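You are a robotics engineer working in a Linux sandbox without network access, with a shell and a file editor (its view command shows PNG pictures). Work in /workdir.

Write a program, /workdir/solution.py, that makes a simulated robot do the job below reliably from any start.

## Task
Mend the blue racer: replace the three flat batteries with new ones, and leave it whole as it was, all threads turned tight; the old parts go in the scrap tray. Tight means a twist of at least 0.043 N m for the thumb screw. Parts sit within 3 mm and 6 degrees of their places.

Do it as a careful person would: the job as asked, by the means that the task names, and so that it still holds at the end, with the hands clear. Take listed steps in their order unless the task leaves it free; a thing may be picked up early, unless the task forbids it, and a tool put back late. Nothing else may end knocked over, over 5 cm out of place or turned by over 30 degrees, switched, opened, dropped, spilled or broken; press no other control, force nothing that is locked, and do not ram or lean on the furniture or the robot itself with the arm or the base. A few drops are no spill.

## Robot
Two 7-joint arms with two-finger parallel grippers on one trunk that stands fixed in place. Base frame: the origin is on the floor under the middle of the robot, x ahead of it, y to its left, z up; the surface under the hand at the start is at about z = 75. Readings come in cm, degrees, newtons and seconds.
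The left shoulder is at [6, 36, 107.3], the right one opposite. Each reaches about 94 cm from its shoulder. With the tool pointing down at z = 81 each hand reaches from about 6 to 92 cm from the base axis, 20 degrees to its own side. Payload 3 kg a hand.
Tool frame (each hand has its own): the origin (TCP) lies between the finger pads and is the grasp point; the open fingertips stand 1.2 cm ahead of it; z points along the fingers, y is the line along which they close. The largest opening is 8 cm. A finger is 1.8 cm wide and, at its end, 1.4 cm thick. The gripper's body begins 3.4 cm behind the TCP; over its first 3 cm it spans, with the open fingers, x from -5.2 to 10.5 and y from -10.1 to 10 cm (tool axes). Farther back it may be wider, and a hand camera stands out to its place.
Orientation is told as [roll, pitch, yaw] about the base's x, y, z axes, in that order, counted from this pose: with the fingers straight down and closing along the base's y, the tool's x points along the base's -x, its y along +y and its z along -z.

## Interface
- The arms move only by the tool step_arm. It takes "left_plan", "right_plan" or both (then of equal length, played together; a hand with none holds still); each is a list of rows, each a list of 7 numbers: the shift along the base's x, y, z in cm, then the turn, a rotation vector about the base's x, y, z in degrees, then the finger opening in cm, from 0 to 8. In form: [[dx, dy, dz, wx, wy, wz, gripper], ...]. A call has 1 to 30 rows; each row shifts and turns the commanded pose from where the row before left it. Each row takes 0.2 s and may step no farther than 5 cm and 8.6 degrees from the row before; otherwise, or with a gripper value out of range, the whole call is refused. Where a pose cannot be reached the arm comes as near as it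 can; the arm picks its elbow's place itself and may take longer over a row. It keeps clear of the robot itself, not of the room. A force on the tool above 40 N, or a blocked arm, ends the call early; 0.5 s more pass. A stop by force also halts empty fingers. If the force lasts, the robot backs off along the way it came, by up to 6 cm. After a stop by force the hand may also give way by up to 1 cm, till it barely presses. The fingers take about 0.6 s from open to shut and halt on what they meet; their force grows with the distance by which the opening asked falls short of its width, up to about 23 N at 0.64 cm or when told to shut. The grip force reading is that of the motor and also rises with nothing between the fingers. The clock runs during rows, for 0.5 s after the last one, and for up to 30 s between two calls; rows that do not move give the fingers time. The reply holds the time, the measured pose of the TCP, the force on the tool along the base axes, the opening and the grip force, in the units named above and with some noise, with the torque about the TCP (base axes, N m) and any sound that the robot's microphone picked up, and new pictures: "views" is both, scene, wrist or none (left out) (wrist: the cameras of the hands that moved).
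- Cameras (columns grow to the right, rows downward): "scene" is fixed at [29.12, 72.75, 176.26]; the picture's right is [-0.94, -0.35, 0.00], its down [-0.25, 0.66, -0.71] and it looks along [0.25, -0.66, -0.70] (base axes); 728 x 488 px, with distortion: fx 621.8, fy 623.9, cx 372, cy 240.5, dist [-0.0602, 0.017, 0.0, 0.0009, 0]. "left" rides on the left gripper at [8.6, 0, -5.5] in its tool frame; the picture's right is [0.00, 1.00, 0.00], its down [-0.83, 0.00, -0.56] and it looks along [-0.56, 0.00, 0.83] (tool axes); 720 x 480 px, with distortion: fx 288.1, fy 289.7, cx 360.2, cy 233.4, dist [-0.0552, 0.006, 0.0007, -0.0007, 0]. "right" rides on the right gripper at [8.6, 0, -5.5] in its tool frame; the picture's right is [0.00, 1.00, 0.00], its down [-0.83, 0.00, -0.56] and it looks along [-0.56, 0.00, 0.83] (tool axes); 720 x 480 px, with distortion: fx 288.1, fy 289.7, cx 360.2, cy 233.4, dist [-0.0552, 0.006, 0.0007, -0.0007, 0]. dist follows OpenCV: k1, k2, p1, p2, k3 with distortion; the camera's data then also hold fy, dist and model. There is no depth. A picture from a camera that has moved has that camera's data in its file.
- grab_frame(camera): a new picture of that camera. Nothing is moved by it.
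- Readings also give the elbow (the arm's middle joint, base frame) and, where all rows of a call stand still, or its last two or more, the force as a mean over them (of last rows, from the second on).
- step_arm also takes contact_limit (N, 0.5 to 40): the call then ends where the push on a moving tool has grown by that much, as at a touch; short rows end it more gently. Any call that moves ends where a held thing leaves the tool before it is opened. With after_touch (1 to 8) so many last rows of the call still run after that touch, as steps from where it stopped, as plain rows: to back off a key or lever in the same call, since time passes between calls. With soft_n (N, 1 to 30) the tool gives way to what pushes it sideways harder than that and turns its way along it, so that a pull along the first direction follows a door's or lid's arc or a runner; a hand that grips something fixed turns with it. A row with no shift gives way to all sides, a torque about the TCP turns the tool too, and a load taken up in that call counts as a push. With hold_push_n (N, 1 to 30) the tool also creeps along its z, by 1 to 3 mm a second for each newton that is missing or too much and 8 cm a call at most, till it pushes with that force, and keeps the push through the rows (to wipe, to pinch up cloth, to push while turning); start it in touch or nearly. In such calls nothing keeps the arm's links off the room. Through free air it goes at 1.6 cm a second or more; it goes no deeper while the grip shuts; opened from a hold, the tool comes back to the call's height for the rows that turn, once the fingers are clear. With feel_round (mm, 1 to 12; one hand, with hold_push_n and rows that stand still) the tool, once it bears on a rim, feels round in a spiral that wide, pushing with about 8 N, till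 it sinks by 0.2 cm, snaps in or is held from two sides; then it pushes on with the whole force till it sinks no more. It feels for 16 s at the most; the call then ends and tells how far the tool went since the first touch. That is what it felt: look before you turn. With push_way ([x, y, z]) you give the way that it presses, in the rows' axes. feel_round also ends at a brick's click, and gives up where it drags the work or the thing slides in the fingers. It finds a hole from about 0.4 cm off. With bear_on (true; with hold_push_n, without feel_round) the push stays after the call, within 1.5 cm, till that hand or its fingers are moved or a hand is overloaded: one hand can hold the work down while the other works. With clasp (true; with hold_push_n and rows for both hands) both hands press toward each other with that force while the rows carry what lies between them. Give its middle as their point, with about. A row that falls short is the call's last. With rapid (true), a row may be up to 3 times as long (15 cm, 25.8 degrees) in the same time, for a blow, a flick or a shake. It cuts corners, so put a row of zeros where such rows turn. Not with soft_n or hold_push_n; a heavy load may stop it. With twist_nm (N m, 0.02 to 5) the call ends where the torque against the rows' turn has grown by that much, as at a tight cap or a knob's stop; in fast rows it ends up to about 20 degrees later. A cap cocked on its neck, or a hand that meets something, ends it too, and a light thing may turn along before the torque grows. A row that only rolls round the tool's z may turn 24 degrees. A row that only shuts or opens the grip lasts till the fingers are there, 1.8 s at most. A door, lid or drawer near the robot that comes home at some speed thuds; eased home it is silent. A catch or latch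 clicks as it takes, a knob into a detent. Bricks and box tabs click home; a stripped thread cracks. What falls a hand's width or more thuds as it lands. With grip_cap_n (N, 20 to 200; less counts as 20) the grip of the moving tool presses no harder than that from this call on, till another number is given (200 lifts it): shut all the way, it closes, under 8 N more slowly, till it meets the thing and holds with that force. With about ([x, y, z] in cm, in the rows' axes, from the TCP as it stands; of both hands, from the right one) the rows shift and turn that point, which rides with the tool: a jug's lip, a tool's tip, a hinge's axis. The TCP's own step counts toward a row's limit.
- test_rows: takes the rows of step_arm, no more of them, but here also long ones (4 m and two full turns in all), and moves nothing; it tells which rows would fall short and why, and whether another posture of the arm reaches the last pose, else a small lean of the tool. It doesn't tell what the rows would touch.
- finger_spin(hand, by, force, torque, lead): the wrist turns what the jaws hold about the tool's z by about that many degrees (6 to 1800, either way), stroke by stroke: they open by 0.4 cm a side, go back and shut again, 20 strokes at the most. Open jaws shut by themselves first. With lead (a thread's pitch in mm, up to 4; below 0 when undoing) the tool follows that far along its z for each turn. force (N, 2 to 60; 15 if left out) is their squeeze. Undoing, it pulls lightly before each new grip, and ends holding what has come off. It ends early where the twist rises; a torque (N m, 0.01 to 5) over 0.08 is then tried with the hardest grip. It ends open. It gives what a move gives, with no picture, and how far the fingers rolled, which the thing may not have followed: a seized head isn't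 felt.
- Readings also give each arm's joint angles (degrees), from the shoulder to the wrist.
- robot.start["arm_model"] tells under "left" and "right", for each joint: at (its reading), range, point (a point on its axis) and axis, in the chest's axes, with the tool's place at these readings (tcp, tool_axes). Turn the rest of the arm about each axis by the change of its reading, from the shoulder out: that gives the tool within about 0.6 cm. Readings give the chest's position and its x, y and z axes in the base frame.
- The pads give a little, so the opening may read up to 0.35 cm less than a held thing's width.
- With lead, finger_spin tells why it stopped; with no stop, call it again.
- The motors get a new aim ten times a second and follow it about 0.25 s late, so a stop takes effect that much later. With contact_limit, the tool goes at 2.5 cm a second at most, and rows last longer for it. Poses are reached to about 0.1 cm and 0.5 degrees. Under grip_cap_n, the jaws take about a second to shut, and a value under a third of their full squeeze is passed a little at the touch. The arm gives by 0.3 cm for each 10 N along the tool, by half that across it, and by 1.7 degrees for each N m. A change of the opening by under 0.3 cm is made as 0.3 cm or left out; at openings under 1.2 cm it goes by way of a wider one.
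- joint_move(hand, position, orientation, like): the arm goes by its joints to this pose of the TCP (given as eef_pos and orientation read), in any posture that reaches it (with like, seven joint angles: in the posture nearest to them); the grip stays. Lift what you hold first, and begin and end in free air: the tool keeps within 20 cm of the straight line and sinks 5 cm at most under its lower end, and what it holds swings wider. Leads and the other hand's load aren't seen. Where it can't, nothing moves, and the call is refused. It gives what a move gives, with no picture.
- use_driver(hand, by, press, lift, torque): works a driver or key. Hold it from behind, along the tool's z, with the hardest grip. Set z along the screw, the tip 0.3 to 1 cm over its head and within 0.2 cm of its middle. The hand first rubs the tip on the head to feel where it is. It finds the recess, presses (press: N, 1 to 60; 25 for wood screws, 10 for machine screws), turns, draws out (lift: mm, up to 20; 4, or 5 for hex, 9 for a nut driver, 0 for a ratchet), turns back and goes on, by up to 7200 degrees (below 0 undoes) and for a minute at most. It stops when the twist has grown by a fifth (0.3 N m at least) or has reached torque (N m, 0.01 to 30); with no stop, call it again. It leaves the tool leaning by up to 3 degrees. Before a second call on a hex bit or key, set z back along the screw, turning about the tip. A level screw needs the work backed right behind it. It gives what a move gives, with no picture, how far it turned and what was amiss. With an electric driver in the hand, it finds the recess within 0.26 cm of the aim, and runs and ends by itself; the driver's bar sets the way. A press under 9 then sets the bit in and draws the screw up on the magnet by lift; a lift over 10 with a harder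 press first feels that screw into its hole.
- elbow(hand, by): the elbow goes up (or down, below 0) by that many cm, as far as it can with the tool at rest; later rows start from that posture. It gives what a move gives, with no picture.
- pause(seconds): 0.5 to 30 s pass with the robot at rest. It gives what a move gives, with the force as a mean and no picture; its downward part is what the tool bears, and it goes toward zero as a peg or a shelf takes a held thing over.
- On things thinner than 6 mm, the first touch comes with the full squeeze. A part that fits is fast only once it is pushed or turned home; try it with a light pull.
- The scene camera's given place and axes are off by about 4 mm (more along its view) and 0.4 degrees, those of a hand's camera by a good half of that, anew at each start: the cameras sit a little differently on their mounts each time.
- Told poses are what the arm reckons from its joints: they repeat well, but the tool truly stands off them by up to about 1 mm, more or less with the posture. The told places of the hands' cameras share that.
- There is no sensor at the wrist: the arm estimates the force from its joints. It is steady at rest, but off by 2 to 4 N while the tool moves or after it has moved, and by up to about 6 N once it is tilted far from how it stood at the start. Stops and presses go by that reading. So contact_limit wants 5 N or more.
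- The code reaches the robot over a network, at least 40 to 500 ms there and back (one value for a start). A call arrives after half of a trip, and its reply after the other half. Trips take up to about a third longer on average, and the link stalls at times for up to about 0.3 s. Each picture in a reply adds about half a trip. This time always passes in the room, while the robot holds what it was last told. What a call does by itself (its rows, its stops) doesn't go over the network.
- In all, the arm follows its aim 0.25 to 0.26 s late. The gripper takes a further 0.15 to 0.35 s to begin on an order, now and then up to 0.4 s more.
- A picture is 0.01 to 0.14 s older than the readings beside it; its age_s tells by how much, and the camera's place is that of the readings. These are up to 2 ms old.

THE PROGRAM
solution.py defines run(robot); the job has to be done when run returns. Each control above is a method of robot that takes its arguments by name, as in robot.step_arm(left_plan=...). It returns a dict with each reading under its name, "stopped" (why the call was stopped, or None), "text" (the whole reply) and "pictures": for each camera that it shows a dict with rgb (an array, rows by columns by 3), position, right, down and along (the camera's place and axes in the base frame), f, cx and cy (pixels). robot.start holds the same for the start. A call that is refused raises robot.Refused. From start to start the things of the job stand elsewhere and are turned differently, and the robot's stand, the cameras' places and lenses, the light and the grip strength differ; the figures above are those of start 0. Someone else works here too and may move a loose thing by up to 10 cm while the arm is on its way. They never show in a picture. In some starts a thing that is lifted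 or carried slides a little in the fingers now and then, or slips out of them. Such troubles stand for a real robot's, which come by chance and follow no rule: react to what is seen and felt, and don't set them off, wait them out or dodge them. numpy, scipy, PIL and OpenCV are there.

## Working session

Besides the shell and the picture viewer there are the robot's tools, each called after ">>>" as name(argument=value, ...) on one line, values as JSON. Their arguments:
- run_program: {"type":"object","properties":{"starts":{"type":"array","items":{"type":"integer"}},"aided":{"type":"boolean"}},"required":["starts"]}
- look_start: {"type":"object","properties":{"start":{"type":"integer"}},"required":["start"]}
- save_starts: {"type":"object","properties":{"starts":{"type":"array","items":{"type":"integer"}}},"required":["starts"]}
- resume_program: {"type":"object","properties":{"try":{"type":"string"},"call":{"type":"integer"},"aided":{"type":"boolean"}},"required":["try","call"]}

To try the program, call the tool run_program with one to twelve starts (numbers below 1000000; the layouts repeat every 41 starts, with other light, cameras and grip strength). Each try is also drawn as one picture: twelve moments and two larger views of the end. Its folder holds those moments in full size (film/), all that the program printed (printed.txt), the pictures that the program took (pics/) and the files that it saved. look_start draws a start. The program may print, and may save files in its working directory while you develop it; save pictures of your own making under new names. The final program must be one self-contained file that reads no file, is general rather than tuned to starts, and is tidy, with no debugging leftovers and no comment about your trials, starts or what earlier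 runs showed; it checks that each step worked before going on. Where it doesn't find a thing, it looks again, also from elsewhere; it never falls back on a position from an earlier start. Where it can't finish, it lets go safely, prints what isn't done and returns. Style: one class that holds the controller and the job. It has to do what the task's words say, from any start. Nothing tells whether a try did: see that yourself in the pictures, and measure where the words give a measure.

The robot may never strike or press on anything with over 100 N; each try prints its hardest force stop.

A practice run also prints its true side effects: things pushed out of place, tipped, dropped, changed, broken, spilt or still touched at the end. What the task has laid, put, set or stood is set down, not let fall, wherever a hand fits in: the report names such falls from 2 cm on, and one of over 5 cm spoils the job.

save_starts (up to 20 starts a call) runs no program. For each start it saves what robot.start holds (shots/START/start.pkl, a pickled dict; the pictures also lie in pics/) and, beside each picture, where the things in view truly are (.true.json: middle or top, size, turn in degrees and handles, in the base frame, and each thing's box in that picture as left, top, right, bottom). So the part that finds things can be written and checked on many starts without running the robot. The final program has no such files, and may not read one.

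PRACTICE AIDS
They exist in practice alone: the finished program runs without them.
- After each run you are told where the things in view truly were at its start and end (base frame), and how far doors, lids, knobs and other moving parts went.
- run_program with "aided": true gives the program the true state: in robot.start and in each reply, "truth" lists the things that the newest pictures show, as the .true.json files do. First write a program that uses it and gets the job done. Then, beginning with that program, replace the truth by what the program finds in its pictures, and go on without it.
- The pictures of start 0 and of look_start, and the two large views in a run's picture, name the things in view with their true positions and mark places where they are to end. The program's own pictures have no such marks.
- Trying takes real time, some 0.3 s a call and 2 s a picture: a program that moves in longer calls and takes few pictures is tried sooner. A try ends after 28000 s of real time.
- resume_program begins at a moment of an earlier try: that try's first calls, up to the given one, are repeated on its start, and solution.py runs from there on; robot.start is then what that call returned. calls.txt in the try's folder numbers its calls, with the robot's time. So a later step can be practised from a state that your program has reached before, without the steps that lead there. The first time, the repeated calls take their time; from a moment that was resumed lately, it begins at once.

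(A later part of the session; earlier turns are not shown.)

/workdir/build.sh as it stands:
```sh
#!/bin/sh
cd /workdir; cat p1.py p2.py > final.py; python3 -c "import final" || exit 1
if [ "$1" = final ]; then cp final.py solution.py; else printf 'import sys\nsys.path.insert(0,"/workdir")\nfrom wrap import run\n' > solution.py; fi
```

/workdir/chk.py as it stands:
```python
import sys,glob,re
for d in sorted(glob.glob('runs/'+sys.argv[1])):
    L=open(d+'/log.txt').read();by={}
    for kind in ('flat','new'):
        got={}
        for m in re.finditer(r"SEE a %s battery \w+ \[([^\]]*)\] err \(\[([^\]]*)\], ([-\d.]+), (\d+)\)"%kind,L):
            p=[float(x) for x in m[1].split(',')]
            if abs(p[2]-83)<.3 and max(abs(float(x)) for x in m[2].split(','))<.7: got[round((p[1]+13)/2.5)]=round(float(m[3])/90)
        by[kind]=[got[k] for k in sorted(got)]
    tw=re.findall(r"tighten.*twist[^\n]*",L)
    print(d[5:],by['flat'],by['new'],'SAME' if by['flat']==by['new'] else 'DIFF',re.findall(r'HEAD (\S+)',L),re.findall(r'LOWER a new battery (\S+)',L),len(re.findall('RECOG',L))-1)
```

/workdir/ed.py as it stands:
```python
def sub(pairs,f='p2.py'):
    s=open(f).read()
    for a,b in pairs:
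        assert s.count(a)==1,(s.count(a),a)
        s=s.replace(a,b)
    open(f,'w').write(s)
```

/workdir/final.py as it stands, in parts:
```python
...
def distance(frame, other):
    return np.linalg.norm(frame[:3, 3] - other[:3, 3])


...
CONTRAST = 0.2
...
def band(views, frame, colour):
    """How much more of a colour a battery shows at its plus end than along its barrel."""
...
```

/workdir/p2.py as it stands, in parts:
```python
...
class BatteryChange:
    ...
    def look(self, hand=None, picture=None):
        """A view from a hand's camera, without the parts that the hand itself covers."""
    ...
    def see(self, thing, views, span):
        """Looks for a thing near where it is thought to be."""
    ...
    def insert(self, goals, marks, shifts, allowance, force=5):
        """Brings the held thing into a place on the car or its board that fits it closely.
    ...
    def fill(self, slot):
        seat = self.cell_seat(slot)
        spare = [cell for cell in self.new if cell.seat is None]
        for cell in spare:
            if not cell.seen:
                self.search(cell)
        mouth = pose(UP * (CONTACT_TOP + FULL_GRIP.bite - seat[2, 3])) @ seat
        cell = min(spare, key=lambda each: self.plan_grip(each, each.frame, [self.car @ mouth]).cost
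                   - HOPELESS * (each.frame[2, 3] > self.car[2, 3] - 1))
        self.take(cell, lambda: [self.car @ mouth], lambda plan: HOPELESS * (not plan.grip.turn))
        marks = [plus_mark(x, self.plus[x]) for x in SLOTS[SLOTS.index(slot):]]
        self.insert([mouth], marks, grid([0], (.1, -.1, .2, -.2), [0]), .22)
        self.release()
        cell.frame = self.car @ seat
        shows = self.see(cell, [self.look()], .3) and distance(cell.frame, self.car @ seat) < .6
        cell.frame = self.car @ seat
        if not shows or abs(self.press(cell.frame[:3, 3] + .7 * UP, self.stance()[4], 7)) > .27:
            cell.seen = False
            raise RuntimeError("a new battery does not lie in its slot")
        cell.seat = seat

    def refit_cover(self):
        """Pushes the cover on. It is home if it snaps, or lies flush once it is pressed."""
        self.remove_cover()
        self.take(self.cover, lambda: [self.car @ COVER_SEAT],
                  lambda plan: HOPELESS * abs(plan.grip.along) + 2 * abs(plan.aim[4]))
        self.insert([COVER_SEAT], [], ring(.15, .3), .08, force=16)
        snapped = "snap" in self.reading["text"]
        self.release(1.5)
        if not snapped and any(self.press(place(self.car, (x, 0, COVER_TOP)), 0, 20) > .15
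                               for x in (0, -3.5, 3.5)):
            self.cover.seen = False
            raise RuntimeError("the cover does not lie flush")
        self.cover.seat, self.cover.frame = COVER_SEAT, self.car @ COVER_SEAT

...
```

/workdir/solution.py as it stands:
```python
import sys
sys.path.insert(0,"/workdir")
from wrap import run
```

```bash
cd /workdir && cat > /tmp/e.py <<'E'
import sys; sys.path.insert(0,'/workdir')
from ed import sub
sub([
('''        cell.frame = self.car @ seat
        shows = self.see(cell, [self.look()], .3) and distance(cell.frame, self.car @ seat) < .6
        cell.frame = self.car @ seat
''','''        cell.frame, views = self.car @ seat, [self.look()]
        shows = (self.see(cell, views, .3) and distance(cell.frame, self.car @ seat) < .6
                 and band(views, cell.frame, cell.band) > CONTRAST)
        cell.frame = self.car @ seat
'''),
("COVER_TOP)), 0, 20) > .15","COVER_TOP)), 0, 20) > .1"),
], f='p2.py')
E
python3 /tmp/e.py && ./build.sh; awk 'length>100' final.py
```

```text
(no output)
```

>>> run_program(starts=[89,90,91,93,94,95,96,97,98,99,100,101], aided=true)

```text
start 89: the program ran to its end; ended at 908 s after 501 calls; force stops 0; side effects: none; picture: runs/057_start89/film.png
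truly, at the start (base frame, cm): fresh battery middle [54.3, -14.7, 77.7], turned -90.0 degrees; fresh battery middle [54.3, -18.5, 77.7], turned -90.0 degrees; fresh battery middle [54.3, -22.3, 77.7], turned -90.0 degrees; cell cover middle [63.3, 1.1, 83.6], turned -90.0 degrees; thumb screw middle [63.3, -3.9, 83.5], turned -90.0 degrees; rally scrap top [55.5, 22.7, 76.8], turned -90.0 degrees; blue racer leaflet middle [86.0, -20.7, 88.3], turned -89.0 degrees; scrap tray middle [55.5, 22.7, 77.9], turned -90.0 degrees; blue racer middle [63.3, 1.8, 80.5], turned -90.0 degrees; battery job board middle [60.5, 2.0, 78.6], turned -90.0 degrees; screwdriver middle [79.2, 26.3, 75.8], turned -70.0 degrees
truly, at the end (base frame, cm): cell cover middle [63.3, 1.0, 83.6], turned -90.0 degrees; thumb screw middle [63.3, -4.0, 83.5], turned -18.0 degrees; rally scrap top [55.6, 22.7, 76.8], turned -90.0 degrees; scrap tray middle [55.6, 22.7, 77.9], turned -90.0 degrees; duster middle [79.0, 48.0, 75.3], its own corners [[70.4, 54.5, 75.1], [70.4, 53.9, 75.3], [70.8, 54.0, 75.4], [71.2, 54.3, 75.6]], 27% lying open
truly, parts that move: test button slides from 0 (shut) to 3 (open) mm: -0 at the start, -0 to -0 on the way, -0 at the end; tester spring slides from 0 (shut) to 3 (open) mm: -0 at the start, -0 to -0 on the way, -0 at the end; tester needle turns from 0 (shut) to 85 (open) degrees: 0 at the start, 0 to 0 on the way, 0 at the end; charger switch slides from 0 (shut) to 14 (open) mm: 0 at the start, 0 to 0 on the way, 0 at the end; green box lid turns from 0 (shut) to 115 (open) degrees: -0 at the start, -0 to -0 on the way, -0 at the end
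c499 The racer is mended.
t 907.6 MB 243

start 90: the program ran to its end; ended at 1041 s after 510 calls; force stops 0; side effects: none; picture: runs/057_start90/film.png
truly, at the start (base frame, cm): fresh battery middle [64.3, -9.7, 77.7], turned -90.0 degrees; fresh battery middle [64.3, -13.5, 77.7], turned -90.0 degrees; fresh battery middle [64.3, -17.3, 77.7], turned -90.0 degrees; cell cover middle [73.3, 6.1, 83.6], turned -90.0 degrees; thumb screw middle [73.3, 1.1, 83.5], turned -90.0 degrees; rally scrap top [65.5, 27.7, 76.8], turned -90.0 degrees; scrap tray middle [65.5, 27.7, 77.9], turned -90.0 degrees; blue racer middle [73.3, 6.8, 80.5], turned -90.0 degrees; battery job board middle [70.5, 7.0, 78.6], turned -90.0 degrees
truly, at the end (base frame, cm): cell cover middle [73.3, 6.1, 83.6], turned -91.0 degrees; thumb screw middle [73.2, 1.1, 83.5], turned -21.0 degrees; flat battery middle [62.3, 27.7, 77.5], turned 0.0 degrees; flat battery middle [66.7, 27.7, 77.5], turned -180.0 degrees; flat battery middle [64.3, 27.8, 77.5], turned 1.0 degrees; rally scrap top [65.5, 27.7, 76.8], turned -90.0 degrees; scrap tray middle [65.5, 27.7, 77.9], turned -90.0 degrees
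truly, parts that move: test button slides from 0 (shut) to 3 (open) mm: -0 at the start, -0 to -0 on the way, -0 at the end; tester spring slides from 0 (shut) to 3 (open) mm: -0 at the start, -0 to -0 on the way, -0 at the end; tester needle turns from 0 (shut) to 85 (open) degrees: 0 at the start, 0 to 0 on the way, 0 at the end; green box lid turns from 0 (shut) to 115 (open) degrees: -0 at the start, -0 to -0 on the way, -0 at the end; charger switch slides from 0 (shut) to 14 (open) mm: 0 at the start, 0 to 0 on the way, 0 at the end
c508 The racer is mended.
t 1041.3 MB 243

start 91: the program ran to its end; ended at 1118 s after 532 calls; force stops 0; side effects: none; picture: runs/057_start91/film.png
truly, at the start (base frame, cm): fresh battery middle [69.3, -19.7, 77.7], turned -90.0 degrees; fresh battery middle [69.3, -23.5, 77.7], turned -90.0 degrees; fresh battery middle [69.3, -27.3, 77.7], turned -90.0 degrees; cell cover middle [78.3, -3.9, 83.6], turned -90.0 degrees; thumb screw middle [78.3, -8.9, 83.5], turned -90.0 degrees; rally scrap top [70.5, 17.7, 76.8], turned -90.0 degrees; scrap tray middle [70.5, 17.7, 77.9], turned -90.0 degrees; blue racer middle [78.3, -3.2, 80.5], turned -90.0 degrees; battery job board middle [75.5, -3.0, 78.6], turned -90.0 degrees
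truly, at the end (base frame, cm): fresh battery middle [78.4, -0.5, 83.0], turned -91.0 degrees; fresh battery middle [78.4, -5.5, 83.0], turned -90.0 degrees; cell cover middle [78.4, -4.0, 83.6], turned -90.0 degrees; thumb screw middle [78.4, -8.9, 83.5], turned -23.0 degrees; flat battery middle [70.7, 17.7, 77.5], turned 0.0 degrees; flat battery middle [73.7, 17.6, 77.5], turned 180.0 degrees; flat battery middle [68.5, 17.6, 77.5], turned 0.0 degrees; rally scrap top [70.4, 17.7, 76.8], turned -90.0 degrees
truly, parts that move: test button slides from 0 (shut) to 3 (open) mm: -0 at the start, -0 to -0 on the way, -0 at the end; tester spring slides from 0 (shut) to 3 (open) mm: -0 at the start, -0 to -0 on the way, -0 at the end; tester needle turns from 0 (shut) to 85 (open) degrees: 0 at the start, 0 to 0 on the way, 0 at the end; charger switch slides from 0 (shut) to 14 (open) mm: 0 at the start, 0 to 0 on the way, 0 at the end; green box lid turns from 0 (shut) to 115 (open) degrees: -0 at the start, -0 to -0 on the way, -0 at the end
c530 The racer is mended.
t 1118.2 MB 317

start 93: the program ran to its end; ended at 1172 s after 514 calls; force stops 0; side effects: none; picture: runs/057_start93/film.png
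truly, at the start (base frame, cm): fresh battery middle [69.3, -4.7, 77.7], turned -90.0 degrees; fresh battery middle [69.3, -8.5, 77.7], turned -90.0 degrees; fresh battery middle [69.3, -12.3, 77.7], turned -90.0 degrees; cell cover middle [78.3, 11.1, 83.6], turned -90.0 degrees; thumb screw middle [78.3, 6.1, 83.5], turned -90.0 degrees; rally scrap top [70.5, 32.7, 76.8], turned -90.0 degrees; scrap tray middle [70.5, 32.7, 77.9], turned -90.0 degrees; blue racer middle [78.3, 11.8, 80.5], turned -90.0 degrees; battery job board middle [75.5, 12.0, 78.6], turned -90.0 degrees
truly, at the end (base frame, cm): cell cover middle [78.3, 11.0, 83.6], turned -90.0 degrees; thumb screw middle [78.3, 6.1, 83.5], turned -45.0 degrees; flat battery middle [71.1, 32.8, 77.5], turned -179.0 degrees; rally scrap top [70.5, 32.7, 76.8], turned -90.0 degrees; scrap tray middle [70.5, 32.7, 77.9], turned -90.0 degrees
truly, parts that move: test button slides from 0 (shut) to 3 (open) mm: -0 at the start, -0 to -0 on the way, -0 at the end; tester spring slides from 0 (shut) to 3 (open) mm: -0 at the start, -0 to -0 on the way, -0 at the end; tester needle turns from 0 (shut) to 85 (open) degrees: 0 at the start, 0 to 0 on the way, 0 at the end; charger switch slides from 0 (shut) to 14 (open) mm: 0 at the start, 0 to 0 on the way, 0 at the end; green box lid turns from 0 (shut) to 115 (open) degrees: -0 at the start, -0 to -0 on the way, -0 at the end
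c512 The racer is mended.
t 1171.8 MB 303

start 94: the program ran to its end; ended at 1069 s after 502 calls; force stops 0; side effects: none; picture: runs/057_start94/film.png
truly, at the start (base frame, cm): fresh battery middle [54.3, -9.7, 77.7], turned -90.0 degrees; fresh battery middle [54.3, -13.5, 77.7], turned -90.0 degrees; fresh battery middle [54.3, -17.3, 77.7], turned -90.0 degrees; cell cover middle [63.3, 6.1, 83.6], turned -90.0 degrees; thumb screw middle [63.3, 1.1, 83.5], turned -90.0 degrees; rally scrap top [55.5, 27.7, 76.8], turned -90.0 degrees; scrap tray middle [55.5, 27.7, 77.9], turned -90.0 degrees; blue racer middle [63.3, 6.8, 80.5], turned -90.0 degrees; blue racer leaflet middle [87.3, -13.9, 88.3], turned -89.0 degrees; screwdriver middle [79.2, 31.3, 75.8], turned -70.0 degrees; battery job board middle [60.5, 7.0, 78.6], turned -90.0 degrees; test button middle [85.0, 17.0, 77.0], slid to -0.0 (shut 0.0, open 0.3)
truly, at the end (base frame, cm): cell cover middle [63.3, 6.1, 83.6], turned -90.0 degrees; thumb screw middle [63.3, 1.1, 83.5], turned -46.0 degrees; flat battery middle [56.5, 27.8, 77.5], turned -179.0 degrees; flat battery middle [54.5, 27.8, 77.5], turned 1.0 degrees; flat battery middle [52.9, 27.8, 77.5], turned 1.0 degrees; rally scrap top [55.5, 27.8, 76.8], turned -90.0 degrees; scrap tray middle [55.5, 27.8, 77.9], turned -90.0 degrees
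truly, parts that move: test button slides from 0 (shut) to 3 (open) mm: -0 at the start, -0 to -0 on the way, -0 at the end; tester spring slides from 0 (shut) to 3 (open) mm: -0 at the start, -0 to -0 on the way, -0 at the end; tester needle turns from 0 (shut) to 85 (open) degrees: 0 at the start, 0 to 0 on the way, 0 at the end; green box lid turns from 0 (shut) to 115 (open) degrees: -0 at the start, -0 to -0 on the way, -0 at the end; charger switch slides from 0 (shut) to 14 (open) mm: 0 at the start, 0 to 0 on the way, 0 at the end
c500 The racer is mended.
t 1068.9 MB 243

start 95: the program ran to its end; ended at 945 s after 502 calls; force stops 0; side effects: none; picture: runs/057_start95/film.png
truly, at the start (base frame, cm): fresh battery middle [69.3, -24.7, 77.7], turned -90.0 degrees; fresh battery middle [69.3, -28.5, 77.7], turned -90.0 degrees; fresh battery middle [69.3, -32.3, 77.7], turned -90.0 degrees; cell cover middle [78.3, -8.9, 83.6], turned -90.0 degrees; thumb screw middle [78.3, -13.9, 83.5], turned -90.0 degrees; rally scrap top [70.5, 12.7, 76.8], turned -90.0 degrees; scrap tray middle [70.5, 12.7, 77.9], turned -90.0 degrees; blue racer middle [78.3, -8.2, 80.5], turned -90.0 degrees; battery job board middle [75.5, -8.0, 78.6], turned -90.0 degrees
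truly, at the end (base frame, cm): cell cover middle [78.3, -9.0, 83.6], turned -91.0 degrees; thumb screw middle [78.3, -13.9, 83.5], turned -47.0 degrees; flat battery middle [71.1, 12.9, 77.5], turned 0.0 degrees; flat battery middle [73.0, 12.9, 77.5], turned 0.0 degrees; flat battery middle [67.4, 12.8, 77.5], turned -180.0 degrees; rally scrap top [70.5, 12.8, 76.8], turned -90.0 degrees
truly, parts that move: test button slides from 0 (shut) to 3 (open) mm: -0 at the start, -0 to -0 on the way, -0 at the end; tester spring slides from 0 (shut) to 3 (open) mm: -0 at the start, -0 to -0 on the way, -0 at the end; tester needle turns from 0 (shut) to 85 (open) degrees: 0 at the start, 0 to 0 on the way, 0 at the end; green box lid turns from 0 (shut) to 115 (open) degrees: -0 at the start, -0 to -0 on the way, -0 at the end; charger switch slides from 0 (shut) to 14 (open) mm: 0 at the start, 0 to 0 on the way, 0 at the end
c500 The racer is mended.
t 944.8 MB 243

start 96: the program ran to its end; ended at 1016 s after 498 calls; force stops 0; side effects: none; picture: runs/057_start96/film.png
truly, at the start (base frame, cm): fresh battery middle [54.3, -9.7, 77.7], turned -90.0 degrees; fresh battery middle [54.3, -13.5, 77.7], turned -90.0 degrees; fresh battery middle [54.3, -17.3, 77.7], turned -90.0 degrees; cell cover middle [63.3, 6.1, 83.6], turned -90.0 degrees; thumb screw middle [63.3, 1.1, 83.5], turned -90.0 degrees; rally scrap top [55.5, 27.7, 76.8], turned -90.0 degrees; scrap tray middle [55.5, 27.7, 77.9], turned -90.0 degrees; blue racer middle [63.3, 6.8, 80.5], turned -90.0 degrees; battery job board middle [60.5, 7.0, 78.6], turned -90.0 degrees; blue racer leaflet middle [84.3, -15.7, 88.3], turned -90.0 degrees; screwdriver middle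 [79.2, 31.3, 75.8], turned -70.0 degrees
truly, at the end (base frame, cm): cell cover middle [63.3, 6.0, 83.6], turned -90.0 degrees; thumb screw middle [63.2, 1.0, 83.5], turned -106.0 degrees; flat battery middle [57.0, 27.7, 77.5], turned 1.0 degrees; flat battery middle [54.7, 27.6, 77.5], turned 179.0 degrees; flat battery middle [52.9, 27.7, 77.5], turned 2.0 degrees; rally scrap top [55.5, 27.7, 76.8], turned -90.0 degrees; scrap tray middle [55.5, 27.7, 77.9], turned -90.0 degrees
truly, parts that move: test button slides from 0 (shut) to 3 (open) mm: -0 at the start, -0 to -0 on the way, -0 at the end; tester spring slides from 0 (shut) to 3 (open) mm: -0 at the start, -0 to -0 on the way, -0 at the end; tester needle turns from 0 (shut) to 85 (open) degrees: 0 at the start, 0 to 0 on the way, 0 at the end; charger switch slides from 0 (shut) to 14 (open) mm: 0 at the start, 0 to 0 on the way, 0 at the end; green box lid turns from 0 (shut) to 115 (open) degrees: -0 at the start, -0 to -0 on the way, -0 at the end
c496 The racer is mended.
t 1015.5 MB 248

start 97: the program ran to its end; ended at 1071 s after 516 calls; force stops 0; side effects: none; picture: runs/057_start97/film.png
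truly, at the start (base frame, cm): fresh battery middle [69.3, -4.7, 77.7], turned -90.0 degrees; fresh battery middle [69.3, -8.5, 77.7], turned -90.0 degrees; fresh battery middle [69.3, -12.3, 77.7], turned -90.0 degrees; cell cover middle [78.3, 11.1, 83.6], turned -90.0 degrees; thumb screw middle [78.3, 6.1, 83.5], turned -90.0 degrees; rally scrap top [70.5, 32.7, 76.8], turned -90.0 degrees; scrap tray middle [70.5, 32.7, 77.9], turned -90.0 degrees; blue racer middle [78.3, 11.8, 80.5], turned -90.0 degrees
truly, at the end (base frame, cm): cell cover middle [78.3, 11.1, 83.6], turned -90.0 degrees; thumb screw middle [78.2, 6.1, 83.5], turned -86.0 degrees; flat battery middle [67.9, 32.7, 77.5], turned 0.0 degrees; flat battery middle [71.1, 32.8, 77.5], turned 180.0 degrees; flat battery middle [69.5, 32.8, 77.5], turned 0.0 degrees; rally scrap top [70.5, 32.7, 76.8], turned -90.0 degrees; scrap tray middle [70.5, 32.7, 77.9], turned -90.0 degrees
truly, parts that move: test button slides from 0 (shut) to 3 (open) mm: -0 at the start, -0 to -0 on the way, -0 at the end; tester spring slides from 0 (shut) to 3 (open) mm: -0 at the start, -0 to -0 on the way, -0 at the end; tester needle turns from 0 (shut) to 85 (open) degrees: 0 at the start, 0 to 0 on the way, 0 at the end; charger switch slides from 0 (shut) to 14 (open) mm: 0 at the start, 0 to 0 on the way, 0 at the end
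c514 The racer is mended.
t 1070.4 MB 303

start 98: the program ran to its end; ended at 999 s after 505 calls; force stops 0; side effects: none; picture: runs/057_start98/film.png
truly, at the start (base frame, cm): fresh battery middle [54.3, -14.7, 77.7], turned -90.0 degrees; fresh battery middle [54.3, -18.5, 77.7], turned -90.0 degrees; fresh battery middle [54.3, -22.3, 77.7], turned -90.0 degrees; cell cover middle [63.3, 1.1, 83.6], turned -90.0 degrees; thumb screw middle [63.3, -3.9, 83.5], turned -90.0 degrees; rally scrap top [55.5, 22.7, 76.8], turned -90.0 degrees; scrap tray middle [55.5, 22.7, 77.9], turned -90.0 degrees; blue racer middle [63.3, 1.8, 80.5], turned -90.0 degrees; screwdriver middle [79.2, 26.3, 75.8], turned -70.0 degrees; battery job board middle [60.5, 2.0, 78.6], turned -90.0 degrees; test button middle [85.0, 12.0, 77.0], slid to -0.0 (shut 0.0, open 0.3)
truly, at the end (base frame, cm): cell cover middle [63.4, 1.0, 83.6], turned -90.0 degrees; thumb screw middle [63.4, -3.9, 83.5], turned -81.0 degrees; flat battery middle [57.2, 22.8, 77.5], turned 0.0 degrees; flat battery middle [54.8, 22.8, 77.5], turned -178.0 degrees; flat battery middle [53.1, 22.7, 77.5], turned 0.0 degrees; rally scrap top [55.6, 22.7, 76.8], turned -90.0 degrees; scrap tray middle [55.6, 22.7, 77.9], turned -90.0 degrees
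truly, parts that move: test button slides from 0 (shut) to 3 (open) mm: -0 at the start, -0 to -0 on the way, -0 at the end; tester spring slides from 0 (shut) to 3 (open) mm: -0 at the start, -0 to -0 on the way, -0 at the end; tester needle turns from 0 (shut) to 85 (open) degrees: 0 at the start, 0 to 0 on the way, 0 at the end; charger switch slides from 0 (shut) to 14 (open) mm: 0 at the start, 0 to 0 on the way, 0 at the end; green box lid turns from 0 (shut) to 115 (open) degrees: -0 at the start, -0 to -0 on the way, -0 at the end
c503 The racer is mended.
t 999.3 MB 243

start 99: the program ran to its end; ended at 1124 s after 520 calls; force stops 0; side effects: none; picture: runs/057_start99/film.png
truly, at the start (base frame, cm): fresh battery middle [59.3, -19.7, 77.7], turned -90.0 degrees; fresh battery middle [59.3, -23.5, 77.7], turned -90.0 degrees; fresh battery middle [59.3, -27.3, 77.7], turned -90.0 degrees; cell cover middle [68.3, -3.9, 83.6], turned -90.0 degrees; thumb screw middle [68.3, -8.9, 83.5], turned -90.0 degrees; rally scrap top [60.5, 17.7, 76.8], turned -90.0 degrees; scrap tray middle [60.5, 17.7, 77.9], turned -90.0 degrees; blue racer middle [68.3, -3.2, 80.5], turned -90.0 degrees; battery job board middle [65.5, -3.0, 78.6], turned -90.0 degrees; screwdriver middle [84.2, 21.3, 75.8], turned -70.0 degrees
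truly, at the end (base frame, cm): cell cover middle [68.3, -4.0, 83.6], turned -91.0 degrees; thumb screw middle [68.3, -9.0, 83.5], turned -73.0 degrees; flat battery middle [61.7, 17.9, 77.5], turned -180.0 degrees; flat battery middle [59.8, 17.9, 77.5], turned 180.0 degrees; flat battery middle [57.7, 17.9, 77.5], turned 1.0 degrees; rally scrap top [60.5, 17.8, 76.8], turned -90.0 degrees; scrap tray middle [60.5, 17.8, 77.9], turned -90.0 degrees
truly, parts that move: test button slides from 0 (shut) to 3 (open) mm: -0 at the start, -0 to -0 on the way, -0 at the end; tester spring slides from 0 (shut) to 3 (open) mm: -0 at the start, -0 to -0 on the way, -0 at the end; tester needle turns from 0 (shut) to 85 (open) degrees: 0 at the start, 0 to 0 on the way, 0 at the end; charger switch slides from 0 (shut) to 14 (open) mm: 0 at the start, 0 to 0 on the way, 0 at the end; green box lid turns from 0 (shut) to 115 (open) degrees: -0 at the start, -0 to -0 on the way, -0 at the end
c173 the cover left the fingers
c518 The racer is mended.
t 1123.7 MB 289

start 100: the program ran to its end; ended at 978 s after 517 calls; force stops 0; side effects: none; picture: runs/057_start100/film.png
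truly, at the start (base frame, cm): fresh battery middle [59.3, -9.7, 77.7], turned -90.0 degrees; fresh battery middle [59.3, -13.5, 77.7], turned -90.0 degrees; fresh battery middle [59.3, -17.3, 77.7], turned -90.0 degrees; cell cover middle [68.3, 6.1, 83.6], turned -90.0 degrees; thumb screw middle [68.3, 1.1, 83.5], turned -90.0 degrees; rally scrap top [60.5, 27.7, 76.8], turned -90.0 degrees; scrap tray middle [60.5, 27.7, 77.9], turned -90.0 degrees; blue racer middle [68.3, 6.8, 80.5], turned -90.0 degrees; battery job board middle [65.5, 7.0, 78.6], turned -90.0 degrees; screwdriver middle [84.2, 31.3, 75.8], turned -70.0 degrees; test button middle [90.0, 17.0, 77.0], slid to -0.0 (shut 0.0, open 0.3); blue racer leaflet middle [89.7, -9.5, 88.3], turned -90.0 degrees; battery tester middle [94.0, 17.0, 76.5], turned -90.0 degrees
truly, at the end (base frame, cm): cell cover middle [68.3, 6.0, 83.6], turned -90.0 degrees; thumb screw middle [68.2, 1.0, 83.5], turned -43.0 degrees; flat battery middle [62.2, 27.7, 77.5], turned 0.0 degrees; flat battery middle [57.9, 27.8, 77.5], turned 179.0 degrees; flat battery middle [59.6, 27.9, 77.5], turned 1.0 degrees; rally scrap top [60.5, 27.7, 76.8], turned -90.0 degrees; scrap tray middle [60.5, 27.7, 77.9], turned -90.0 degrees
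truly, parts that move: test button slides from 0 (shut) to 3 (open) mm: -0 at the start, -0 to -0 on the way, -0 at the end; tester spring slides from 0 (shut) to 3 (open) mm: -0 at the start, -0 to -0 on the way, -0 at the end; tester needle turns from 0 (shut) to 85 (open) degrees: 0 at the start, 0 to 0 on the way, 0 at the end; charger switch slides from 0 (shut) to 14 (open) mm: 0 at the start, 0 to 0 on the way, 0 at the end
c515 The racer is mended.
t 978.4 MB 243

start 101: the program ran to its end; ended at 956 s after 518 calls; force stops 0; side effects: none; picture: runs/057_start101/film.png
truly, at the start (base frame, cm): fresh battery middle [59.3, -9.7, 77.7], turned -90.0 degrees; fresh battery middle [59.3, -13.5, 77.7], turned -90.0 degrees; fresh battery middle [59.3, -17.3, 77.7], turned -90.0 degrees; cell cover middle [68.3, 6.1, 83.6], turned -90.0 degrees; thumb screw middle [68.3, 1.1, 83.5], turned -90.0 degrees; rally scrap top [60.5, 27.7, 76.8], turned -90.0 degrees; scrap tray middle [60.5, 27.7, 77.9], turned -90.0 degrees; blue racer leaflet middle [93.0, -10.0, 88.3], turned -90.0 degrees; blue racer middle [68.3, 6.8, 80.5], turned -90.0 degrees; battery job board middle [65.5, 7.0, 78.6], turned -90.0 degrees
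truly, at the end (base frame, cm): cell cover middle [68.3, 6.1, 83.6], turned -90.0 degrees; thumb screw middle [68.2, 1.1, 83.5], turned -42.0 degrees; flat battery middle [61.3, 27.7, 77.5], turned 0.0 degrees; flat battery middle [58.0, 27.8, 77.5], turned -179.0 degrees; flat battery middle [59.9, 27.7, 77.5], turned 1.0 degrees; rally scrap top [60.5, 27.7, 76.8], turned -90.0 degrees; scrap tray middle [60.5, 27.7, 77.9], turned -90.0 degrees
truly, parts that move: test button slides from 0 (shut) to 3 (open) mm: -0 at the start, -0 to -0 on the way, -0 at the end; tester spring slides from 0 (shut) to 3 (open) mm: -0 at the start, -0 to -0 on the way, -0 at the end; tester needle turns from 0 (shut) to 85 (open) degrees: 0 at the start, 0 to 0 on the way, 0 at the end; charger switch slides from 0 (shut) to 14 (open) mm: 0 at the start, 0 to 0 on the way, 0 at the end
c516 The racer is mended.
t 955.9 MB 242
```

```bash
cd /workdir && python3 chk.py '057*' 2>&1 | tail -30; cat build.sh; wc -l p1.py p2.py final.py; ls
```

```text
057_start100 [-1, 1, -1] [-1, 1, -1] SAME ['1.35', '1.77', '1.42', '1.34'] ['-0.17', '-0.07', '-0.03'] 0
057_start101 [-1, 1, -1] [-1, 1, -1] SAME ['1.34', '1.77', '1.46', '1.35'] ['-0.18', '-0.07', '-0.13'] 0
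057_start89 [-1, 1, -1] [-1, 1, -1] SAME ['1.36', '1.78', '1.43', '1.37'] ['-0.09', '0.0', '-0.05'] 0
057_start90 [-1, 1, -1] [-1, 1, -1] SAME ['1.38', '1.78', '1.47', '1.35'] ['-0.16', '-0.09', '-0.12'] 0
057_start91 [-1, 1, -1] [-1, 1, -1] SAME ['1.35', '1.79', '1.44', '1.36'] ['-0.15', '-0.09', '-0.03'] 1
057_start93 [-1, 1, -1] [-1, 1, -1] SAME ['1.4', '1.79', '1.45', '1.38'] ['-0.02', '0.01', '-0.12'] 1
057_start94 [-1, 1, -1] [-1, 1, -1] SAME ['1.38', '1.8', '1.45', '1.38'] ['-0.02', '-0.04', '-0.02'] 0
057_start95 [-1, 1, -1] [-1, 1, -1] SAME ['1.37', '1.81', '1.48', '1.39'] ['0.0', '-0.02', '0.09'] 0
057_start96 [-1, 1, -1] [-1, 1, -1] SAME ['1.36', '1.78', '1.46', '1.37'] ['-0.27', '-0.11', '-0.15'] 0
057_start97 [-1, 1, -1] [-1, 1, -1] SAME ['1.37', '1.79', '1.47', '1.38'] ['-0.07', '-0.03', '-0.17'] 1
057_start98 [-1, 1, -1] [-1, 1, -1] SAME ['1.36', '1.79', '1.44', '1.35'] ['-0.29', '-0.2', '-0.07'] 0
057_start99 [-1, 1, -1] [-1, 1, -1] SAME ['1.34', '1.77', '1.45', '1.35'] ['-0.01', '-0.04', '-0.1'] 1
#!/bin/sh
cd /workdir; cat p1.py p2.py > final.py; python3 -c "import final" || exit 1
if [ "$1" = final ]; then cp final.py solution.py; else printf 'import sys\nsys.path.insert(0,"/workdir")\nfrom wrap import run\n' > solution.py; fi
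   305 p1.py
  1343 p2.py
  1648 final.py
  3296 total
__pycache__
aided.py
build.sh
cases.py
cfg_faults.json
cfg_screw.json
chk.py
ctx.sh
data.py
dev.py
ed.py
faults.py
final.py
fitlib.py
fs.sh
head.py
j7.py
jig.py
mont.py
p1.py
p1_old.py
p1_v2.py
p1_v3.py
p2.py
p2_old.py
p2_v2.py
p2_v3.py
p2_v4.py
pics
runs
scen.py
shots
show.py
slide.py
sm.sh
sol_049.py
solution.py
start0
t1.py
t10.py
t11.py
t12.py
t13.py
t14.py
t15.py
t16.py
t17.py
t18.py
t19.py
t2.py
t20.py
t3.py
t4.py
t5.py
t6.py
t7.py
t8.py
t9.py
tab.py
v
vis.py
wrap.py
```

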